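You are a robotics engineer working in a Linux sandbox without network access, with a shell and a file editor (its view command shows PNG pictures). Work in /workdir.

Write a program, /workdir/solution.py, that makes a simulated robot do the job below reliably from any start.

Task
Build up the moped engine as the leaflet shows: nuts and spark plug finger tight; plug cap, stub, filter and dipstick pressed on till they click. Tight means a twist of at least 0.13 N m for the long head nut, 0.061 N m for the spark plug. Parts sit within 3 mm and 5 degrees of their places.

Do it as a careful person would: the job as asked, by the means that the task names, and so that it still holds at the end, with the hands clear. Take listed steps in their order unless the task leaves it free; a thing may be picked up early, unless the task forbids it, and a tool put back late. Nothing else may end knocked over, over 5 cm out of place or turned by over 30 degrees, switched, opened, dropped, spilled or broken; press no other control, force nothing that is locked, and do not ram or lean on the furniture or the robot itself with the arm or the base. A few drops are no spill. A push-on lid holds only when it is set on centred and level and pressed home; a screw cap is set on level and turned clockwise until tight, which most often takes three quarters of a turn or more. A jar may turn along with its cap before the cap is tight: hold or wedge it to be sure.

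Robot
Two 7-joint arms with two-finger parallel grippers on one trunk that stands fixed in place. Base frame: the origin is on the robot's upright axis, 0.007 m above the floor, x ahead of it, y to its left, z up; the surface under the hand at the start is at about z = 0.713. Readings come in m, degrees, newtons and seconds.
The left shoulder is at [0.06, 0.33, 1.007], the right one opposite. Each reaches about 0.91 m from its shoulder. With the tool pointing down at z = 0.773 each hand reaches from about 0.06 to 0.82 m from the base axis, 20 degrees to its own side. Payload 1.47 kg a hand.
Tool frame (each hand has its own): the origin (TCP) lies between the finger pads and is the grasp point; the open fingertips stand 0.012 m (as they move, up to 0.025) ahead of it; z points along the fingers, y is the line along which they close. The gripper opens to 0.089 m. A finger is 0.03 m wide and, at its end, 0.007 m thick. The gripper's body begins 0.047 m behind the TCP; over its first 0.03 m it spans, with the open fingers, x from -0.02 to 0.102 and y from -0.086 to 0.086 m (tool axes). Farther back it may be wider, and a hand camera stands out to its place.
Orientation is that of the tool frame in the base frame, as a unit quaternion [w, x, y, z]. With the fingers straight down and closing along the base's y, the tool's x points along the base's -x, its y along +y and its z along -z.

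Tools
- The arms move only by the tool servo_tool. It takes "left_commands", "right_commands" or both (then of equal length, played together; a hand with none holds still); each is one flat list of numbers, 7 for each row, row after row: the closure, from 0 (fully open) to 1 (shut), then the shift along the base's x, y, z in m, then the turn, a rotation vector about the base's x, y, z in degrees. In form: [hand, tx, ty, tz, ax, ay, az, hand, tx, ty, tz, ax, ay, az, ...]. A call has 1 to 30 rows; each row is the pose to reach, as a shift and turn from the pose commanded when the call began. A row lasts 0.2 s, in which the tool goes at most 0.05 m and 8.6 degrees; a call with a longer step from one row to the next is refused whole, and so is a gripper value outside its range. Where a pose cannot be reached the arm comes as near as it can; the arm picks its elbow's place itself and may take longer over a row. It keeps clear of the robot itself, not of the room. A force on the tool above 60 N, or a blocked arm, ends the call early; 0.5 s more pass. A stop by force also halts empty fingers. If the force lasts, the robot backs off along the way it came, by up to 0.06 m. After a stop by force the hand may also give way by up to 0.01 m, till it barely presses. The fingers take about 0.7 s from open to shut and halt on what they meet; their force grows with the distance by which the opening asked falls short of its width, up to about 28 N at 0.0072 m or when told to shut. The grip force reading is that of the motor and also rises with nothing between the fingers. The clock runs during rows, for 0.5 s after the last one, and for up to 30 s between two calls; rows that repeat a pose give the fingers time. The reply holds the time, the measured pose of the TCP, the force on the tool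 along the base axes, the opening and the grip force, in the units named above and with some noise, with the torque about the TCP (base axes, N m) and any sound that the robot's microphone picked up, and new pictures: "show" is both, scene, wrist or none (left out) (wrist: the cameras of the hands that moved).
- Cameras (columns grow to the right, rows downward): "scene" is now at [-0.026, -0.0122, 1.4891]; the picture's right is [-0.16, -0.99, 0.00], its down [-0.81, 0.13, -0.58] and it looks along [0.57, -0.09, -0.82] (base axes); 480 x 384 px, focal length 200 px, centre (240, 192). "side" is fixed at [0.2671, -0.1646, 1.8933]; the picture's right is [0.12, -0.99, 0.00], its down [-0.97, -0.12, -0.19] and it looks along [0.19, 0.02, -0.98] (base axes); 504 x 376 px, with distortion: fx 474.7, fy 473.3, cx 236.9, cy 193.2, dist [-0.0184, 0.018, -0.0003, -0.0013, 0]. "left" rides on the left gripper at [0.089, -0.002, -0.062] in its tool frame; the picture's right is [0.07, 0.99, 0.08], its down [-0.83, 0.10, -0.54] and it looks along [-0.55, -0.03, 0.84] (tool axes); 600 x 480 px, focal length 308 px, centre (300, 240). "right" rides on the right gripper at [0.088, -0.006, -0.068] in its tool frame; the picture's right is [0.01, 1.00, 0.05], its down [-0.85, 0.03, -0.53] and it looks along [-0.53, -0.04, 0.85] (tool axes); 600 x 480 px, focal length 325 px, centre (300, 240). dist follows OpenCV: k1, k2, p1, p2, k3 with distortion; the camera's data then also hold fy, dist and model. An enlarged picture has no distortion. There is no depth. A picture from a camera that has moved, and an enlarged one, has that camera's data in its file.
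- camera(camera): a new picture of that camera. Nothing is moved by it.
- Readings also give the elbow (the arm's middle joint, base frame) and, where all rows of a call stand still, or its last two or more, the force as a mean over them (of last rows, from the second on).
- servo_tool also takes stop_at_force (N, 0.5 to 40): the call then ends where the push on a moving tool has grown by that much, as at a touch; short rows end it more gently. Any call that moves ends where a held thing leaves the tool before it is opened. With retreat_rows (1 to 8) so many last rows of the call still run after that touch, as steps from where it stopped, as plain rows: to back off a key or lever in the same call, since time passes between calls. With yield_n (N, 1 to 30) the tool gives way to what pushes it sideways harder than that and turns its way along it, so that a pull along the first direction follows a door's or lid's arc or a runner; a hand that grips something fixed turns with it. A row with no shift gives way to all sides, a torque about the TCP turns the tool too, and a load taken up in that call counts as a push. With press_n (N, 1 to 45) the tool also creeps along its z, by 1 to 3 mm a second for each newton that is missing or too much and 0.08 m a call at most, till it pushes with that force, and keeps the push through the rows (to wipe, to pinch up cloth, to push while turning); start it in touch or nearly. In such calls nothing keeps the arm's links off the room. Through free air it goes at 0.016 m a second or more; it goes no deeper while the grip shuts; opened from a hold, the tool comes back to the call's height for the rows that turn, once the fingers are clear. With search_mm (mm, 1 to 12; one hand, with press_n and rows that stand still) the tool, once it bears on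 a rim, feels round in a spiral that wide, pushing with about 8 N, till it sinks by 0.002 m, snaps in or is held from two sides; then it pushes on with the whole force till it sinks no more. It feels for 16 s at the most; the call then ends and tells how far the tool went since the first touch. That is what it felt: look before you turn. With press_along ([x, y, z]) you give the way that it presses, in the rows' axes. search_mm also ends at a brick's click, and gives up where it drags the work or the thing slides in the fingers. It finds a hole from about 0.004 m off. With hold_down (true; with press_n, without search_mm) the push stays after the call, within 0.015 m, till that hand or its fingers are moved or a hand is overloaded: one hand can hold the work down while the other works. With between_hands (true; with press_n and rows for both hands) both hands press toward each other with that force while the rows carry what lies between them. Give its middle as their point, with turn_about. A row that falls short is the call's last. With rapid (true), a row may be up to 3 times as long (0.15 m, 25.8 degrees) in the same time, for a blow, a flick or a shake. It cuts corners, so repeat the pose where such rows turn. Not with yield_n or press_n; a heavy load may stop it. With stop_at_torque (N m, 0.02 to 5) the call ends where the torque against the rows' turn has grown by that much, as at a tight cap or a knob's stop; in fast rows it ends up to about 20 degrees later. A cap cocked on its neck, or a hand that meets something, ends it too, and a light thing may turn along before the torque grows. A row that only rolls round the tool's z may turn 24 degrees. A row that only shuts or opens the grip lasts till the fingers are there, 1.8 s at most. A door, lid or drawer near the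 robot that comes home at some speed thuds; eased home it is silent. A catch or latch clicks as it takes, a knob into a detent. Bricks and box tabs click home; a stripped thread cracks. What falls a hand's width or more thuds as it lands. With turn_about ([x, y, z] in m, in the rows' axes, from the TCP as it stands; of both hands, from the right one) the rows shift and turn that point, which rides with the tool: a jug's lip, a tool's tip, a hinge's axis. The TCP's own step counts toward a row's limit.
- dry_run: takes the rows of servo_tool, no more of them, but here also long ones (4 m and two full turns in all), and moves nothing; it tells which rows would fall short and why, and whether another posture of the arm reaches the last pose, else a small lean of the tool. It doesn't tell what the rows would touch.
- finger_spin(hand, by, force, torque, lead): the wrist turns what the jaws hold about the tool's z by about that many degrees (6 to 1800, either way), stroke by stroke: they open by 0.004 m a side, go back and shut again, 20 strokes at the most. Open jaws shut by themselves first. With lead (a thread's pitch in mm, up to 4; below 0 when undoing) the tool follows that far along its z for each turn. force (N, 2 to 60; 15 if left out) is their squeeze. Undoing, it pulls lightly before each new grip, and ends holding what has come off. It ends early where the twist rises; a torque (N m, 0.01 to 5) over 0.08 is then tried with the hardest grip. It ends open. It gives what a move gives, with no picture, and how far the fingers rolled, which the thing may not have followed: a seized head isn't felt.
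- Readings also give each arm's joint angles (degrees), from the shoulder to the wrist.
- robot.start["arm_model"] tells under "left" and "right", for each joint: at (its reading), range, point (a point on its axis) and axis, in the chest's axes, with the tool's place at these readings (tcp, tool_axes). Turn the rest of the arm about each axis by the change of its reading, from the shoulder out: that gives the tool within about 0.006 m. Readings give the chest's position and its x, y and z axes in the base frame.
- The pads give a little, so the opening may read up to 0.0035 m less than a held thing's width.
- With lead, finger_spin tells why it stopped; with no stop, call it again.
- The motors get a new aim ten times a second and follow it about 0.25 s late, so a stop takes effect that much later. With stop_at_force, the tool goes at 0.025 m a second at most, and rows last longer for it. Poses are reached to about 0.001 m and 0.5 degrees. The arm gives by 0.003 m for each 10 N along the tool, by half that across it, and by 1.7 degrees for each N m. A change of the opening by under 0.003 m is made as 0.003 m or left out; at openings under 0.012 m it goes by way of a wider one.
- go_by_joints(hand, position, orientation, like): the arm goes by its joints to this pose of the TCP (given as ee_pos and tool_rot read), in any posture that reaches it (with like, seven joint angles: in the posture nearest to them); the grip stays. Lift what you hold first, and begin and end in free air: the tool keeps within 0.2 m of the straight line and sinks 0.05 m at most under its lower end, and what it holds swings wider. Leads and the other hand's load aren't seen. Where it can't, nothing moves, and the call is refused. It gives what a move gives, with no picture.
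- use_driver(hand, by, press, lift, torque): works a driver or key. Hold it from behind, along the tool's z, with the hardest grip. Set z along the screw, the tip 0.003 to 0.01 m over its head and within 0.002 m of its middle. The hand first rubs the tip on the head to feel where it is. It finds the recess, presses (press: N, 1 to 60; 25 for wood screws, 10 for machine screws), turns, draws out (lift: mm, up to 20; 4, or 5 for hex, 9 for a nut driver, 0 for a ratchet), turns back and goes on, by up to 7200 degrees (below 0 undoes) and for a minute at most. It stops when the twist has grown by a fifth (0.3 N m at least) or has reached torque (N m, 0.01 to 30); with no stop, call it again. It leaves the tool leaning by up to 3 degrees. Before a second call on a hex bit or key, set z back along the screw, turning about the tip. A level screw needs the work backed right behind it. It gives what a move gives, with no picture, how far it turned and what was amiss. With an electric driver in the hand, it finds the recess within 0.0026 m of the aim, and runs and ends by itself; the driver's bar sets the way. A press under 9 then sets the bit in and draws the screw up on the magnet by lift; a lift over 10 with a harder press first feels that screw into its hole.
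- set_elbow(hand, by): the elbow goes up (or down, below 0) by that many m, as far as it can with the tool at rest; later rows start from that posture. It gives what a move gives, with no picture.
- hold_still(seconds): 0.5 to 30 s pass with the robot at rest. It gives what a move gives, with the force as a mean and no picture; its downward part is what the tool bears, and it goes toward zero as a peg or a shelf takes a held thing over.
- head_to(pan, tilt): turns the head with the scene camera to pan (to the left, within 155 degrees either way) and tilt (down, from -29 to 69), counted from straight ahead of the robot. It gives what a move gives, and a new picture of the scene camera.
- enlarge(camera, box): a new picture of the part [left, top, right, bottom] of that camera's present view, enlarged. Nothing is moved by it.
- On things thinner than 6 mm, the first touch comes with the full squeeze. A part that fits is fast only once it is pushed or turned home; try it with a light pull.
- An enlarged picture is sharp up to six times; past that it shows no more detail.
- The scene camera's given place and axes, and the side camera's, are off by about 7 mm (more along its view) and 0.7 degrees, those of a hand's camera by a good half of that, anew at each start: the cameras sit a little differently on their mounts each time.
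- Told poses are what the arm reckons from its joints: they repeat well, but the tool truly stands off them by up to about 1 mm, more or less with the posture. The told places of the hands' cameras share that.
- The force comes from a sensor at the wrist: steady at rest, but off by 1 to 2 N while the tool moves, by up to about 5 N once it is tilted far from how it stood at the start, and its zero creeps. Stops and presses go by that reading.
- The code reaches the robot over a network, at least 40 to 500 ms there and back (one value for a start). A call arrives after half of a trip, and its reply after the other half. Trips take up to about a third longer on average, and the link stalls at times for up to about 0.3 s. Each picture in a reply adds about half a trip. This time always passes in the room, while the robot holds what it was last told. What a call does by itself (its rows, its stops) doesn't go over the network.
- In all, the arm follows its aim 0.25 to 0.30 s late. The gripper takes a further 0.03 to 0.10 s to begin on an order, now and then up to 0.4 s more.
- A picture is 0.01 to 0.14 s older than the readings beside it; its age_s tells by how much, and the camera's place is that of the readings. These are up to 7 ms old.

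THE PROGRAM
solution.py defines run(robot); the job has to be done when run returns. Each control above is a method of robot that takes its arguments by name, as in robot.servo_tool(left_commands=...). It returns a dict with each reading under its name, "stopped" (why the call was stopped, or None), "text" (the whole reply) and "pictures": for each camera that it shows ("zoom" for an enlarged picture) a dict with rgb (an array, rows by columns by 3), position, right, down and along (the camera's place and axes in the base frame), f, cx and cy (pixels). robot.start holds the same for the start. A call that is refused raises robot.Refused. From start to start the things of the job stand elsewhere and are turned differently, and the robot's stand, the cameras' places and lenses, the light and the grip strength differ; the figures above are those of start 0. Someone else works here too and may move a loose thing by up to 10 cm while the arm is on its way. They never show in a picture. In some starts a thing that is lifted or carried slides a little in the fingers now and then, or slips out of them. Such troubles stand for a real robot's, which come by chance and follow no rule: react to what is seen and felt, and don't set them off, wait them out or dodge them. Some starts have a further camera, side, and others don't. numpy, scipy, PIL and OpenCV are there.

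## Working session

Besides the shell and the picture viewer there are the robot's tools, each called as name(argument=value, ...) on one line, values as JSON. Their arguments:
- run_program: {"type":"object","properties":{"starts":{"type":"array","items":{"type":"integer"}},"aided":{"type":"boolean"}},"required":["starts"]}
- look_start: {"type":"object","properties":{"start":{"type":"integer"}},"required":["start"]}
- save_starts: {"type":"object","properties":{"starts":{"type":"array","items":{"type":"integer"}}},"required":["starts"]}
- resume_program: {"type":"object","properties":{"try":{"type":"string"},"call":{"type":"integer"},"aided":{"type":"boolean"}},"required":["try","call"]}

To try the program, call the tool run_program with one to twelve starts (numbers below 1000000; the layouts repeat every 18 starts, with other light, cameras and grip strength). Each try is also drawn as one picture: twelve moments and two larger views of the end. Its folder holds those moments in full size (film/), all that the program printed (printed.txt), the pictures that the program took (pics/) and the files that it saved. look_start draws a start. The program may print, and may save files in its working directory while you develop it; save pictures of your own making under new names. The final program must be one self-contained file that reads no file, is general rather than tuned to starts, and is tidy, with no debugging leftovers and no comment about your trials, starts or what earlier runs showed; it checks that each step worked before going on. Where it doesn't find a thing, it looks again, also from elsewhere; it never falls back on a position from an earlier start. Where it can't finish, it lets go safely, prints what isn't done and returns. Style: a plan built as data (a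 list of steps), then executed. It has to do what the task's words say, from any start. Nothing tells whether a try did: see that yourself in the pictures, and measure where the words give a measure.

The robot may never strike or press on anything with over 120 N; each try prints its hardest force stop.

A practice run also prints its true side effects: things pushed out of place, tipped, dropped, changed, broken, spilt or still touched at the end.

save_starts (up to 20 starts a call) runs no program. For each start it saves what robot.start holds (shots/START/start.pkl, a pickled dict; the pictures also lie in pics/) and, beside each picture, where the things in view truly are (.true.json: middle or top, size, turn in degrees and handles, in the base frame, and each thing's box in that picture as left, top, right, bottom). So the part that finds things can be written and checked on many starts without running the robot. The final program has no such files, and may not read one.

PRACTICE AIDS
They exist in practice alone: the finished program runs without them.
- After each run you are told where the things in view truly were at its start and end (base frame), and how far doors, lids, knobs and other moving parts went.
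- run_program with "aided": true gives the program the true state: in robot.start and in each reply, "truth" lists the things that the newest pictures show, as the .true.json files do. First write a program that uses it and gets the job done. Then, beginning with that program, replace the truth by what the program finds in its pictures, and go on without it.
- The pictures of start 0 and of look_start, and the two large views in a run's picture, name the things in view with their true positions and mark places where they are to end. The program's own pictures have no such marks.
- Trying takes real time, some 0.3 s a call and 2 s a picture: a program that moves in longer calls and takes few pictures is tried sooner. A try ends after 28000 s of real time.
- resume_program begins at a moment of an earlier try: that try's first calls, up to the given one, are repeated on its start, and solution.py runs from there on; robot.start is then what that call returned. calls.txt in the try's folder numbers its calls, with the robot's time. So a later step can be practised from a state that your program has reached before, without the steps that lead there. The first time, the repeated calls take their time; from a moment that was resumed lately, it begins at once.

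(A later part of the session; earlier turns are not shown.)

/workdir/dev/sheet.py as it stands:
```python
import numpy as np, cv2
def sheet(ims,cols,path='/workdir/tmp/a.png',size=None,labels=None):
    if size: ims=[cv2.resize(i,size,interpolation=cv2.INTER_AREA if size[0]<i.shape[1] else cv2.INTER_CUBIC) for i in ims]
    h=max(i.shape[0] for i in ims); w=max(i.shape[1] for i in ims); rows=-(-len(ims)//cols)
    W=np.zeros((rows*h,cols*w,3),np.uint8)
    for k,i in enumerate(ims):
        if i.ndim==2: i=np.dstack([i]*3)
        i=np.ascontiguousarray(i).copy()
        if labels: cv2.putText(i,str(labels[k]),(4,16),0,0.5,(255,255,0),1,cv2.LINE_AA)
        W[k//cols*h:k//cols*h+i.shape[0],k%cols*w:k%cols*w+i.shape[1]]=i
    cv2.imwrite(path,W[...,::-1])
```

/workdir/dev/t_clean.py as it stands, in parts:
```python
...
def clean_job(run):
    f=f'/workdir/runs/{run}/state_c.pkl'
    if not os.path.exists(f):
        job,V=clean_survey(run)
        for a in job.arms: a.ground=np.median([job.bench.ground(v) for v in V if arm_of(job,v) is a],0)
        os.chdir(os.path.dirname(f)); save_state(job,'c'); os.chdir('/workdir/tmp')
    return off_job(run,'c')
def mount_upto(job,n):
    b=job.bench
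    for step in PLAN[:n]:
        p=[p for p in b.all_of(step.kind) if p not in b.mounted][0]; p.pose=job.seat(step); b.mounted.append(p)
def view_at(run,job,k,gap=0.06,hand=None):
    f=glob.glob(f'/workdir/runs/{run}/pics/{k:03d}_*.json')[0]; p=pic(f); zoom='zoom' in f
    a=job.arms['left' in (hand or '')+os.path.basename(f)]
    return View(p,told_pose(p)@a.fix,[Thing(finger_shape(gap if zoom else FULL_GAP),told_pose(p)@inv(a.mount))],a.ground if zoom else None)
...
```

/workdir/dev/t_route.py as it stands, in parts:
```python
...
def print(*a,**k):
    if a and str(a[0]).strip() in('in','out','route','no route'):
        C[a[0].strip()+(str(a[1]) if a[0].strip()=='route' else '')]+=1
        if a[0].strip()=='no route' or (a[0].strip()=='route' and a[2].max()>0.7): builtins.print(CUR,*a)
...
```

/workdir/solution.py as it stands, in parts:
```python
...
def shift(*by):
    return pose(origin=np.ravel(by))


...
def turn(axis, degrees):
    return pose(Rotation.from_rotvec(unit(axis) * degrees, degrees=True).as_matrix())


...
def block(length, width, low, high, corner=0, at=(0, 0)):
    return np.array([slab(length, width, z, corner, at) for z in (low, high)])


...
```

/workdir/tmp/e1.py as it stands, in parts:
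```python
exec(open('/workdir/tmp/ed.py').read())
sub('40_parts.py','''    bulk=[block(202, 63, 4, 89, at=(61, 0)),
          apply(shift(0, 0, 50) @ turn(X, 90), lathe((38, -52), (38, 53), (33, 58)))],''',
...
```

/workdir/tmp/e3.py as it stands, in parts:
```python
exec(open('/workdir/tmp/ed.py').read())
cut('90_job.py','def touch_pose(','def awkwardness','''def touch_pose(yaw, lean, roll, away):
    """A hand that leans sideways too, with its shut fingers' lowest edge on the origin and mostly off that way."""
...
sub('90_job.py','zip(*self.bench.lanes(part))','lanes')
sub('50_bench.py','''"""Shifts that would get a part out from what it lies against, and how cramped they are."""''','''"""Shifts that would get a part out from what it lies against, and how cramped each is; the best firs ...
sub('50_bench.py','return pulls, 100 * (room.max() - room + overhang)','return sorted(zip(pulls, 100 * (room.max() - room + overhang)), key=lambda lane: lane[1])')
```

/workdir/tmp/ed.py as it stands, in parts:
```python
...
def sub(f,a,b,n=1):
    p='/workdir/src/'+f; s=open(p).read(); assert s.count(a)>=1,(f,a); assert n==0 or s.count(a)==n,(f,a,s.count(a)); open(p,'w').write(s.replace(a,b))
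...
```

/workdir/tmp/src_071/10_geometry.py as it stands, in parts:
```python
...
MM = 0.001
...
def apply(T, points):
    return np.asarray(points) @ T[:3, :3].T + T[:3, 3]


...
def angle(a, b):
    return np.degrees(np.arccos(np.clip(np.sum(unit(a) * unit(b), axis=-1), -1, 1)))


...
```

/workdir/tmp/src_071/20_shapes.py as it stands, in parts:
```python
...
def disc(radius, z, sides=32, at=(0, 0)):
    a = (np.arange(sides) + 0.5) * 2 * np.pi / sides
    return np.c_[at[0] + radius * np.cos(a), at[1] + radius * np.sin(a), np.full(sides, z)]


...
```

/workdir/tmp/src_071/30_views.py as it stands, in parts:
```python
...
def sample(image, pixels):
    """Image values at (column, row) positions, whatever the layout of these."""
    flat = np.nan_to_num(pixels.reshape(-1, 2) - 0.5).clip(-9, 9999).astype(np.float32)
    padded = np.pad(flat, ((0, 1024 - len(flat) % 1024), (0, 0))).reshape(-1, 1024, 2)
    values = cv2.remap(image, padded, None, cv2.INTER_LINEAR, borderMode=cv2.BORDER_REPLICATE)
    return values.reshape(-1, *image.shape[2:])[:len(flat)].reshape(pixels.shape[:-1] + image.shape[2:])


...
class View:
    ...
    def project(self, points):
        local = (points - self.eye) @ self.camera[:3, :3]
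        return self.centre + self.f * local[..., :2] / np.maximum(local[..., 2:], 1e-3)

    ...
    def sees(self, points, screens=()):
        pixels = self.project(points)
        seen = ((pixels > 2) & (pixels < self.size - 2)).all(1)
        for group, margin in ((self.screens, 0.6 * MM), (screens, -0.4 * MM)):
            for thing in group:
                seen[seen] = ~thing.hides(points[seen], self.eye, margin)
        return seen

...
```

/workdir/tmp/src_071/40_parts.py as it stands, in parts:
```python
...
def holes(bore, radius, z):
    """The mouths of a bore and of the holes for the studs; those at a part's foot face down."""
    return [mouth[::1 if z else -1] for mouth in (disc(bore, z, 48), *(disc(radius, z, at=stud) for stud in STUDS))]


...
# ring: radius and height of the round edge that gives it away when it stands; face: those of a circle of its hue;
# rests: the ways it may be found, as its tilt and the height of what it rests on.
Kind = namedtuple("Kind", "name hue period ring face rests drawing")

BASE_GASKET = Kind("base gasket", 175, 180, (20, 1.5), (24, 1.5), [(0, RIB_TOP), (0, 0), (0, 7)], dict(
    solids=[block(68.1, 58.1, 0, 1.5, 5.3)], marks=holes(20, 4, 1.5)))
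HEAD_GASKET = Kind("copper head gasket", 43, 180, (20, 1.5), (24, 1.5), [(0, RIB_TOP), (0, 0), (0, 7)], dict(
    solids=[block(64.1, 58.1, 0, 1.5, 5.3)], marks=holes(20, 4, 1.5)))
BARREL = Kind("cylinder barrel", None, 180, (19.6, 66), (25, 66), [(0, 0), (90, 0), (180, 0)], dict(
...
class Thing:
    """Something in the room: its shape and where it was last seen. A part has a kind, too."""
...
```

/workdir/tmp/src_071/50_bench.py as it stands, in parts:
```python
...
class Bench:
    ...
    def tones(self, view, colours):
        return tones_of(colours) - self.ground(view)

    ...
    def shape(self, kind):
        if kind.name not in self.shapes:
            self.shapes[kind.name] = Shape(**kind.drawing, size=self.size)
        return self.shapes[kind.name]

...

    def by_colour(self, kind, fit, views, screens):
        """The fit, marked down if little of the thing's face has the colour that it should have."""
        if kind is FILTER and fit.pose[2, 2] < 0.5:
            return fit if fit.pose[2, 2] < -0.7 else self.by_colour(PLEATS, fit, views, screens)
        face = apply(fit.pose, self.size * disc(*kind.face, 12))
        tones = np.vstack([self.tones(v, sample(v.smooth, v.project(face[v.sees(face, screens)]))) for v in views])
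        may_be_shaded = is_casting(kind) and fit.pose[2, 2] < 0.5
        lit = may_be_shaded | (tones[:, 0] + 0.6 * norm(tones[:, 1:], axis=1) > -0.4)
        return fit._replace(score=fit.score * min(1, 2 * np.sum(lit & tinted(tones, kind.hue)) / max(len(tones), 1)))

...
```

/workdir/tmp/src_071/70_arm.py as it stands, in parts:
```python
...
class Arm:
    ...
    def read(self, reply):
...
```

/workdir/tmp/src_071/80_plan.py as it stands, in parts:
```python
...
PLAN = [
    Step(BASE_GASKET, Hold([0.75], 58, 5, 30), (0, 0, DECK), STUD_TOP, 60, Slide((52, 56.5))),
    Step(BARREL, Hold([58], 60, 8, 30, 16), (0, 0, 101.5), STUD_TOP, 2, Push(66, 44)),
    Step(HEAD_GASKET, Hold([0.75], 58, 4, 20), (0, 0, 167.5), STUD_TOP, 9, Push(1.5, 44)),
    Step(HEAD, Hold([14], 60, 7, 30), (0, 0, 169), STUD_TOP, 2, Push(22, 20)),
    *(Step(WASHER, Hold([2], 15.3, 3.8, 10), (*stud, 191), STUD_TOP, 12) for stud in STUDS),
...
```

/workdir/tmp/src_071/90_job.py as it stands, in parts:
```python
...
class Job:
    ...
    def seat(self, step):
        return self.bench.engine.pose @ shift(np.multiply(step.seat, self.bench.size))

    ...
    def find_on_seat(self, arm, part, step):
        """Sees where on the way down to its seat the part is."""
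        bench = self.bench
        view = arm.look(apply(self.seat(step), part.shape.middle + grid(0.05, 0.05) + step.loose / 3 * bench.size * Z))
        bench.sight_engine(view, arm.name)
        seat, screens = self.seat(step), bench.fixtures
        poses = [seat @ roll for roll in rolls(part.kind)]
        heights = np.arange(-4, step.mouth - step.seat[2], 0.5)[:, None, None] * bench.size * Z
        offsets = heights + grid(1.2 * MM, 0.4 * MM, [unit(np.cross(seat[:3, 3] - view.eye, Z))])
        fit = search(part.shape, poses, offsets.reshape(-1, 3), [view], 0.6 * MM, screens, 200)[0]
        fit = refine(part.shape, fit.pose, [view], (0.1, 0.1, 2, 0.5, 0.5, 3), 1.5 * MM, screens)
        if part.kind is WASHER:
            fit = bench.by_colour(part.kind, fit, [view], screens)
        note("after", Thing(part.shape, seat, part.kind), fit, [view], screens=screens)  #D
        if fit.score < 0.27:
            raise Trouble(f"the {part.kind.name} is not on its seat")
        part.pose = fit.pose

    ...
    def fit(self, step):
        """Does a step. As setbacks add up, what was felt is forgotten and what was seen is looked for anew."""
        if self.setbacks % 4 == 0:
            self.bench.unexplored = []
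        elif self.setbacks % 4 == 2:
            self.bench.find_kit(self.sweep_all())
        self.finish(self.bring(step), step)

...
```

save_starts(starts=[170,171,172,173,174,175,176,177,178,179,180])

```text
shots/170: start.pkl, pics/000_scene.true.json, pics/000_right.true.json, pics/000_left.true.json, pics/000_side.true.json
shots/171: start.pkl, pics/000_scene.true.json, pics/000_right.true.json, pics/000_left.true.json, pics/000_side.true.json
shots/172: start.pkl, pics/000_scene.true.json, pics/000_right.true.json, pics/000_left.true.json, pics/000_side.true.json
shots/173: start.pkl, pics/000_scene.true.json, pics/000_right.true.json, pics/000_left.true.json, pics/000_side.true.json
shots/174: start.pkl, pics/000_scene.true.json, pics/000_right.true.json, pics/000_left.true.json, pics/000_side.true.json
shots/175: start.pkl, pics/000_scene.true.json, pics/000_right.true.json, pics/000_left.true.json, pics/000_side.true.json
shots/176: start.pkl, pics/000_scene.true.json, pics/000_right.true.json, pics/000_left.true.json, pics/000_side.true.json
shots/177: start.pkl, pics/000_scene.true.json, pics/000_right.true.json, pics/000_left.true.json, pics/000_side.true.json
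shots/178: start.pkl, pics/000_scene.true.json, pics/000_right.true.json, pics/000_left.true.json, pics/000_side.true.json
shots/179: start.pkl, pics/000_scene.true.json, pics/000_right.true.json, pics/000_left.true.json, pics/000_side.true.json
shots/180: start.pkl, pics/000_scene.true.json, pics/000_right.true.json, pics/000_left.true.json, pics/000_side.true.json
```

```bash
cd /workdir; cat dev/off.py | head -40; ls runs | grep -E '^0(5[4-9]|6[0-9])' | tr '\n' ' '; echo; for r in $(ls runs | grep -E '^0(5[0-9]|6[0-9]|7[0-9])'); do n=$(ls runs/$r | grep -c after); [ $n -gt 0 ] && echo -n "$r:$n "; done; echo; ls runs/054_start121 | grep after | head -8; grep -n "def note" -A14 src/*.py | cut -c1-260
```

```text
"""offline job from a saved state"""
import glob,pickle,sys,time,os
exec(''.join(open(f).read() for f in sorted(glob.glob('/workdir/src/*.py'))))
os.chdir('/workdir/tmp'); STATE=None
exec(open('/workdir/dev/harness.py').read()); del print
def off_job(run,k,right=None,left=None):
    st=pickle.load(open(f'/workdir/runs/{run}/state_{k}.pkl','rb'))
    class R:
        class Refused(Exception): pass
        def hold_still(s,seconds):
            d={}
            for h in('left','right'):
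                d.update({h+'_joint angles':[3,-53,0,126.5,0,106.5,3],h+'_wrist_force':[0,0,0],h+'_torque':[0,0,0],h+'_finger_gap':.066,h+'_tool_rot':[0,1,0,0],h+'_ee_pos':[.24,.32 if h=='left' else -.32,1.15]})
            return d
    job=load_state(R(),st); DEV['job']=job
    for a,j in zip(job.arms,(right,left)):
        def swing(goal,a=a):
            a.joints=np.array(goal,float); a.aim=a.tool=a.chain.forward(a.joints[None])[0][0]; a.trail.append(a.joints.round())
        a.swing=swing; a.trail=[]
        if j is not None: a.swing(j)
    return job
054_start121 054_start122 054_start123 054_start124 054_start125 054_start126 054_start127 054_start128 054_start129 054_start130 056_start124 056_start20 056_start22 056_start29 056_start31 056_start33 057_start200 057_start202 057_start205 057_start209 057_start211 057_start213 058_start131 058_start132 058_start133 058_start134 058_start135 058_start136 058_start137 058_start138 060_start139 060_start140 060_start141 060_start142 060_start143 060_start144 060_start151 060_start154 062_start145 062_start146 062_start147 062_start148 062_start149 062_start150 062_start152 062_start153 064_start19 064_start20 064_start21 064_start22 064_start23 064_start25 065_start19 065_start20 065_start21 065_start26 065_start27 065_start28 066_start37 066_start38 066_start39 066_start44 066_start45 066_start46 067_start155 067_start156 067_start157 067_start158 067_start159 067_start160 067_start161 067_start162 068_start158 
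050_start19:17 050_start21:1 050_start23:16 050_start25:13 050_start26:17 050_start28:5 051_start19:5 051_start21:5 051_start23:5 051_start27:2 051_start32:2 051_start35:3 053_start24:5 053_start26:5 053_start27:5 053_start32:5 053_start35:5 054_start121:29 054_start122:29 054_start123:29 054_start125:29 054_start126:17 054_start127:29 054_start128:33 054_start129:29 054_start130:29 056_start124:1 056_start20:1 056_start22:1 056_start29:1 056_start31:1 056_start33:5 057_start200:21 057_start202:18 057_start205:21 057_start209:21 057_start211:21 057_start213:24 064_start19:44 064_start20:46 064_start21:46 064_start22:46 064_start23:46 064_start25:46 065_start19:20 065_start20:34 065_start21:30 065_start26:20 065_start27:30 065_start28:28 066_start37:46 066_start38:46 066_start39:46 066_start44:46 066_start45:46 066_start46:36 
n0089_009_after.jpg
n0118_016_after.jpg
n0122_018_after.jpg
n0147_025_after.jpg
n0151_027_after.jpg
n0176_034_after.jpg
n0180_036_after.jpg
n0204_043_after.jpg
```

```bash
cd /workdir; grep -v -E '^[0-9]+ [0-9.]+ s [a-z_]+$' runs/072_start172/calls.txt | cut -c1-200 | head; cat runs/072_start172/pics/109_zoom.json | tr -d ' \n' | cut -c1-600; echo
cat > dev/t_gasket.py <<'E'
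exec(open('/workdir/dev/t_clean.py').read())
def scores(run,job,k,step,gap):
    b=job.bench; out=[]
    for hand in ('right','left'):
        a=job.arms[hand=='left']; v=view_at(run,job,k,gap,hand); a.look=lambda *x:v
        px=v.project(job.seat(step)[None,:3,3])[0]
        if (abs(px/v.size-0.5)>0.45).any() or norm(v.eye-job.seat(step)[:3,3])>0.25: return None
        part=Thing(b.shape(step.kind),job.seat(step),step.kind); got=[]
        globals()['note']=lambda tag,p,fit,*x,**y: got.append(fit) if tag=='after' else None
        keep=b.by_colour; b.by_colour=lambda kind,fit,*x:fit
        with suppress(Trouble): job.find_on_seat(a,part,step)
        del b.by_colour
        f=got[0]; out.append((round(f.score,2),round(b.by_colour(step.kind,f,[v],b.fixtures).score,2),round((f.pose-job.seat(step))[2,3]/MM,1),hand[0]))
    return tuple(map(str,max(out)))
for run in sys.argv[1:]:
    job=clean_job(run)
    F=sorted((int(os.path.basename(f).split('_')[0]),os.path.basename(f).split('_')[1][:-5]) for f in glob.glob(f'/workdir/runs/{run}/pics/*.json') if 'true' not in f)
    z0=min(k for k,n in F if n=='zoom')
    pairs=[F[i+2][0] for i in range(1,len(F)-2) if F[i][0]>z0 and F[i-1][1]=='zoom' and F[i][1]!='zoom' and F[i+1][1]!='zoom' and F[i+2][1]=='zoom']
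    k0=pairs[0]; print(run,'base',k0,*(scores(run,job,k0,PLAN[0],0.066) or '-'),flush=True)
    mount_upto(job,2)
    for k in [k for k,n in F if n=='zoom' and k>k0][5:17]:
        s=scores(run,job,k,PLAN[2],0.044)
        if s: print('   head',k,*s,end=';')
    print(flush=True)
E
export OMP_NUM_THREADS=1
(timeout 420 python3 dev/t_gasket.py 072_start172 072_start170 072_start171 072_start174 072_start175 > tmp/g1.txt 2>&1 &
timeout 420 python3 dev/t_gasket.py 070_start169 072_start176 072_start178 072_start179 072_start180 072_start173 > tmp/g2.txt 2>&1 ; wait); cat tmp/g1.txt tmp/g2.txt
```

```text
{"position":[0.6143,0.1688,0.9734],"right":[-0.9896,-0.0902,0.1124],"down":[-0.1413,0.4552,-0.8791],"along":[0.0282,-0.8858,-0.4632],"f":905.4,"cx":411.6,"cy":-100.3,"age_s":0.045}

072_start172 base 109 0.27 0.0 -1.4 l
   head 139 0.62 0.0 -1.8 l;   head 144 0.63 0.0 -1.8 l;   head 160 0.67 0.0 -3.8 r;   head 165 0.89 0.89 4.9 l;   head 171 0.91 0.91 -1.2 l;   head 176 0.93 0.93 -0.9 l;   head 191 0.36 0.0 -3.4 l;
072_start170 base 117 0.55 0.55 1.2 r
   head 149 0.57 0.0 -1.5 l;   head 154 0.55 0.0 -1.5 l;   head 172 0.48 0.0 -3.9 l;   head 177 0.85 0.85 4.0 l;   head 184 0.89 0.89 0.2 l;   head 188 0.88 0.88 0.1 l;
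072_start171 base 112 0.66 0.66 1.8 l
   head 143 0.57 0.0 -1.7 l;   head 148 0.55 0.0 -1.7 l;   head 165 0.0 0.0 -5.2 l;   head 170 0.9 0.9 1.9 r;   head 176 0.91 0.91 1.1 l;   head 181 0.9 0.9 1.1 l;   head 196 0.88 0.88 -0.1 l;
072_start174 base 119 0.6 0.51 1.5 l
   head 149 0.57 0.0 -1.5 l;   head 154 0.54 0.0 -1.4 l;   head 175 0.62 0.0 -4.6 r;   head 179 0.91 0.91 4.6 r;   head 186 0.92 0.92 0.4 r;   head 191 0.91 0.91 0.2 r;   head 207 0.89 0.89 -1.3 l;
072_start175 base 116 0.59 0.59 1.5 r
   head 150 0.57 0.0 -1.6 l;   head 158 0.61 0.0 -1.6 l;   head 176 0.34 0.0 -3.3 l;   head 180 0.89 0.89 5.0 l;   head 187 0.92 0.92 0.4 l;   head 192 0.93 0.93 0.4 l;
070_start169 base 117 0.71 0.71 1.1 l
   head 152 0.63 0.0 2.4 l;   head 157 0.59 0.0 0.5 l;   head 176 0.52 0.0 -4.6 r;   head 181 0.9 0.9 4.4 r;   head 187 0.92 0.92 -0.0 r;   head 192 0.9 0.9 -0.2 r;   head 209 0.86 0.86 1.7 l;
072_start176 base 114 0.61 0.61 2.0 r
   head 146 0.59 0.59 -1.8 l;   head 151 0.59 0.59 -1.8 l;   head 168 0.37 0.0 -4.8 l;   head 173 0.88 0.88 6.0 l;   head 179 0.92 0.92 -0.1 l;   head 184 0.92 0.92 -0.7 l;   head 199 0.37 0.0 -4.0 r;
```

```bash
cd /workdir; cat > dev/t_gasket2.py <<'E'
exec(open('/workdir/dev/t_clean.py').read())
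ims=[]
for run,ks in {'072_start176':[(114,0,'right'),(151,2,'left'),(184,2,'left')],'072_start174':[(119,0,'left'),(154,2,'left'),(191,2,'right')],'072_start172':[(109,0,'left'),(144,2,'left'),(176,2,'left')],'072_start170':[(117,0,'right'),(154,2,'left'),(188,2,'left')],'072_start171':[(112,0,'left'),(148,2,'left'),(181,2,'left')],'072_start175':[(116,0,'right'),(158,2,'left'),(192,2,'left')]}.items():
    job=clean_job(run); b=job.bench
    for k,s,hand in ks:
        if s and not b.mounted: mount_upto(job,2)
        step=PLAN[s]; v=view_at(run,job,k,0.066 if s==0 else 0.044,hand)
        face=apply(job.seat(step),b.size*disc(*step.kind.face,12)); px=v.project(face[v.sees(face,b.fixtures)])
        t=b.tones(v,sample(v.smooth,px)); c=t[:,1]+1j*t[:,2]
        print(run[-3:],k,s,len(t),'chroma',np.percentile(abs(c),[10,50,90]).round(2),'hue',np.percentile(np.angle(c,deg=True)%360,[10,50,90]).round(),'lit',np.percentile(t[:,0]+0.6*abs(c),[10,50,90]).round(2))
        im=v.rgb.copy()
        for u,w in px: cv2.circle(im,(int(u),int(w)),3,(255,255,0),-1)
        ims.append(im)
sheet(ims[:6],3,size=(360,288))
E
OMP_NUM_THREADS=1 timeout 100 python3 dev/t_gasket2.py
```

```text
176 114 0 8 chroma [0.38 0.39 0.41] hue [161. 162. 164.] lit [-0.57 -0.44 -0.15]
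176 151 2 12 chroma [0.14 0.15 0.16] hue [51. 52. 53.] lit [0.37 0.4  0.42]
176 184 2 12 chroma [0.94 0.95 0.96] hue [42. 43. 43.] lit [0.39 0.54 0.61]
174 119 0 6 chroma [0.4  0.43 0.44] hue [160. 162. 164.] lit [-0.5  -0.29 -0.1 ]
174 154 2 12 chroma [0.09 0.09 0.1 ] hue [89. 93. 98.] lit [0.15 0.22 0.27]
174 191 2 12 chroma [0.8  0.87 0.89] hue [34. 34. 37.] lit [0.3  0.42 0.53]
172 109 0 6 chroma [0.02 0.04 0.05] hue [ 29. 245. 323.] lit [-0.1   0.14  0.51]
172 144 2 12 chroma [0.01 0.01 0.02] hue [180. 196. 216.] lit [0.19 0.23 0.26]
172 176 2 11 chroma [0.88 0.88 0.89] hue [46. 47. 47.] lit [0.38 0.45 0.53]
170 117 0 8 chroma [0.29 0.31 0.33] hue [176. 177. 181.] lit [-0.54 -0.25 -0.08]
170 154 2 9 chroma [0.01 0.01 0.02] hue [ 97. 158. 206.] lit [0.28 0.36 0.42]
170 188 2 11 chroma [0.76 0.79 0.81] hue [42. 43. 44.] lit [0.33 0.36 0.5 ]
171 112 0 7 chroma [0.25 0.35 0.36] hue [155. 158. 162.] lit [-0.33 -0.25 -0.03]
171 148 2 11 chroma [0.08 0.08 0.09] hue [48. 55. 59.] lit [0.21 0.23 0.25]
171 181 2 11 chroma [0.8  0.81 0.82] hue [28. 29. 29.] lit [0.44 0.56 0.61]
175 116 0 7 chroma [0.43 0.46 0.49] hue [173. 174. 176.] lit [-0.34 -0.03  0.12]
175 158 2 11 chroma [0.13 0.13 0.14] hue [76. 80. 83.] lit [0.31 0.35 0.37]
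175 192 2 12 chroma [0.92 0.93 0.95] hue [45. 46. 47.] lit [0.48 0.57 0.66]
```

View /workdir/tmp/a.png

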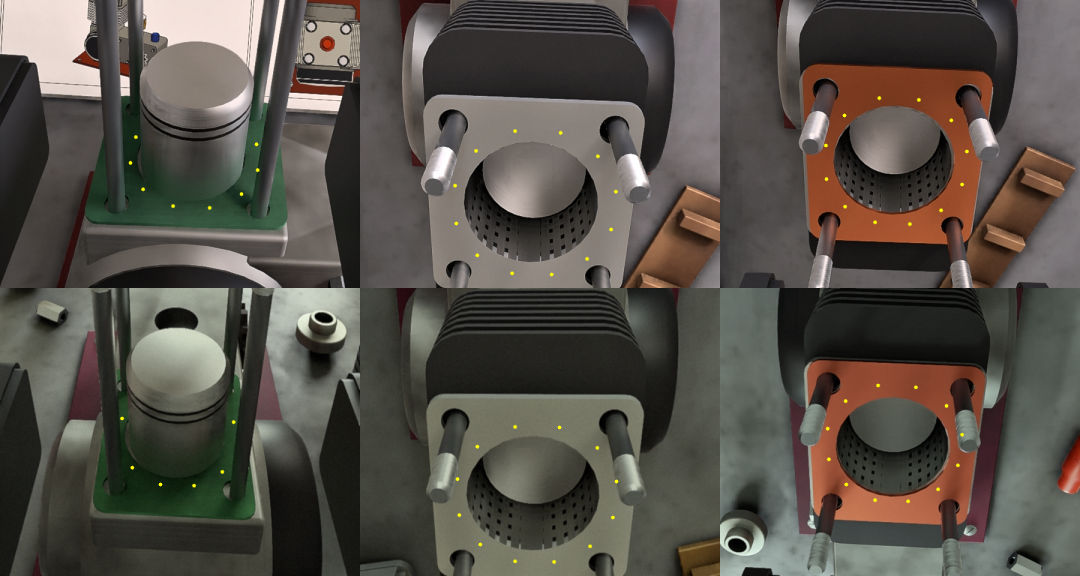

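```bash
cd /workdir; python3 - <<'E'
exec(open('/workdir/tmp/ed.py').read())
sub('40_parts.py','''# rests: the ways it may be found, as its tilt and the height of what it rests on.
Kind = namedtuple("Kind", "name hue period ring face rests drawing")''','''# rests: the ways it may be found, as its tilt and the height of what it rests on;
# tint: how strong its hue is at the least, if nothing else tells it from its bare seat.
Kind = namedtuple("Kind", "name hue period ring face rests drawing tint", defaults=[None])''',1)
sub('40_parts.py','''    solids=[block(68.1, 58.1, 0, 1.5, 5.3)], marks=holes(20, 4, 1.5)))''','''    solids=[block(68.1, 58.1, 0, 1.5, 5.3)], marks=holes(20, 4, 1.5)), tint=0.12)''',1)
sub('40_parts.py','''    solids=[block(64.1, 58.1, 0, 1.5, 5.3)], marks=holes(20, 4, 1.5)))''','''    solids=[block(64.1, 58.1, 0, 1.5, 5.3)], marks=holes(20, 4, 1.5)), tint=0.3)''',1)
sub('50_bench.py','''    def by_colour(self, kind, fit, views, screens):''','''    def face_tones(self, kind, at, views, screens):
        face = apply(at, self.size * disc(*kind.face, 12))
        return np.vstack([self.tones(v, sample(v.smooth, v.project(face[v.sees(face, screens)]))) for v in views])

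    def lacks_tint(self, kind, at, view):
        """Whether nearly all that is seen where such a thing's face would be is too pale for it."""
        tints = self.face_tones(kind, at, [view], self.fixtures)[:, 1:] @ turn(Z, kind.hue)[:2, 0]
        return np.sum(tints > kind.tint) < len(tints) / 4

    def by_colour(self, kind, fit, views, screens):''',1)
sub('50_bench.py','''        face = apply(fit.pose, self.size * disc(*kind.face, 12))
        tones = np.vstack([self.tones(v, sample(v.smooth, v.project(face[v.sees(face, screens)]))) for v in views])
        may''','''        tones = self.face_tones(kind, fit.pose, views, screens)
        may''',1)
sub('90_job.py','''        if fit.score < 0.27:
''','''        if fit.score < 0.27 or (part.kind.tint and bench.lacks_tint(part.kind, fit.pose, view)):
''',1)
E
cat > dev/t_gasket3.py <<'E'
exec(open('/workdir/dev/t_clean.py').read())
for run,ks in {'072_start176':[(114,0,'right'),(146,2,'left'),(151,2,'left'),(179,2,'left'),(184,2,'left')],'072_start174':[(119,0,'left'),(154,2,'left'),(186,2,'right'),(191,2,'right')],'072_start172':[(109,0,'left'),(86,0,'left'),(144,2,'left'),(171,2,'left'),(176,2,'left')],'072_start170':[(117,0,'right'),(154,2,'left'),(188,2,'left')],'072_start171':[(112,0,'left'),(148,2,'left'),(181,2,'left')],'072_start175':[(116,0,'right'),(158,2,'left'),(192,2,'left')],'070_start169':[(117,0,'left'),(157,2,'left'),(192,2,'right')]}.items():
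    job=clean_job(run); b=job.bench; note=lambda *a,**k:None
    for k,s,hand in ks:
        if s and not b.mounted: mount_upto(job,2)
        step=PLAN[s]; v=view_at(run,job,k,0.066 if s==0 else 0.044,hand); a=job.arms[hand=='left']; a.look=lambda *x:v
        try: job.find_on_seat(a,Thing(b.shape(step.kind),job.seat(step),step.kind),step); r='ON'
        except Trouble: r='missing'
        print(run[-3:],k,s,r,end='; ')
    print()
print('unseen',b.lacks_tint(BASE_GASKET,shift(5,5,5),v))
E
OMP_NUM_THREADS=1 timeout 200 python3 dev/t_gasket3.py; python3 dev/build.py; grep -c '#D' solution.py; awk 'length>120' solution.py | wc -l; python3 -c "import solution"; diff tmp/clean_071.py solution.py | head -50; cp solution.py tmp/clean_073.py; rm -rf tmp/src_073; cp -r src tmp/src_073; tail -3 log.txt | cut -c1-200
```

```text
176 114 0 ON; 176 146 2 missing; 176 151 2 missing; 176 179 2 ON; 176 184 2 ON; 
174 119 0 ON; 174 154 2 missing; 174 186 2 ON; 174 191 2 ON; 
172 109 0 missing; 172 86 0 missing; 172 144 2 missing; 172 171 2 ON; 172 176 2 ON; 
170 117 0 ON; 170 154 2 missing; 170 188 2 ON; 
171 112 0 ON; 171 148 2 missing; 171 181 2 ON; 
175 116 0 ON; 175 158 2 missing; 175 192 2 ON; 
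169 117 0 ON; 169 157 2 missing; 169 192 2 ON; 
unseen False
2201 lines 115496 bytes
0
0
499,500c499,501
< # rests: the ways it may be found, as its tilt and the height of what it rests on.
< Kind = namedtuple("Kind", "name hue period ring face rests drawing")
---
> # rests: the ways it may be found, as its tilt and the height of what it rests on;
> # tint: how strong its hue is at the least, if nothing else tells it from its bare seat.
> Kind = namedtuple("Kind", "name hue period ring face rests drawing tint", defaults=[None])
503c504
<     solids=[block(68.1, 58.1, 0, 1.5, 5.3)], marks=holes(20, 4, 1.5)))
---
>     solids=[block(68.1, 58.1, 0, 1.5, 5.3)], marks=holes(20, 4, 1.5)), tint=0.12)
505c506
<     solids=[block(64.1, 58.1, 0, 1.5, 5.3)], marks=holes(20, 4, 1.5)))
---
>     solids=[block(64.1, 58.1, 0, 1.5, 5.3)], marks=holes(20, 4, 1.5)), tint=0.3)
889a891,899
>     def face_tones(self, kind, at, views, screens):
>         face = apply(at, self.size * disc(*kind.face, 12))
>         return np.vstack([self.tones(v, sample(v.smooth, v.project(face[v.sees(face, screens)]))) for v in views])
> 
>     def lacks_tint(self, kind, at, view):
>         """Whether nearly all that is seen where such a thing's face would be is too pale for it."""
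>         tints = self.face_tones(kind, at, [view], self.fixtures)[:, 1:] @ turn(Z, kind.hue)[:2, 0]
>         return np.sum(tints > kind.tint) < len(tints) / 4
> 
894,895c904
<         face = apply(fit.pose, self.size * disc(*kind.face, 12))
<         tones = np.vstack([self.tones(v, sample(v.smooth, v.project(face[v.sees(face, screens)]))) for v in views])
---
>         tones = self.face_tones(kind, fit.pose, views, screens)
2018c2027
<         if fit.score < 0.27:
---
>         if fit.score < 0.27 or (part.kind.tint and bench.lacks_tint(part.kind, fit.pose, view)):
```

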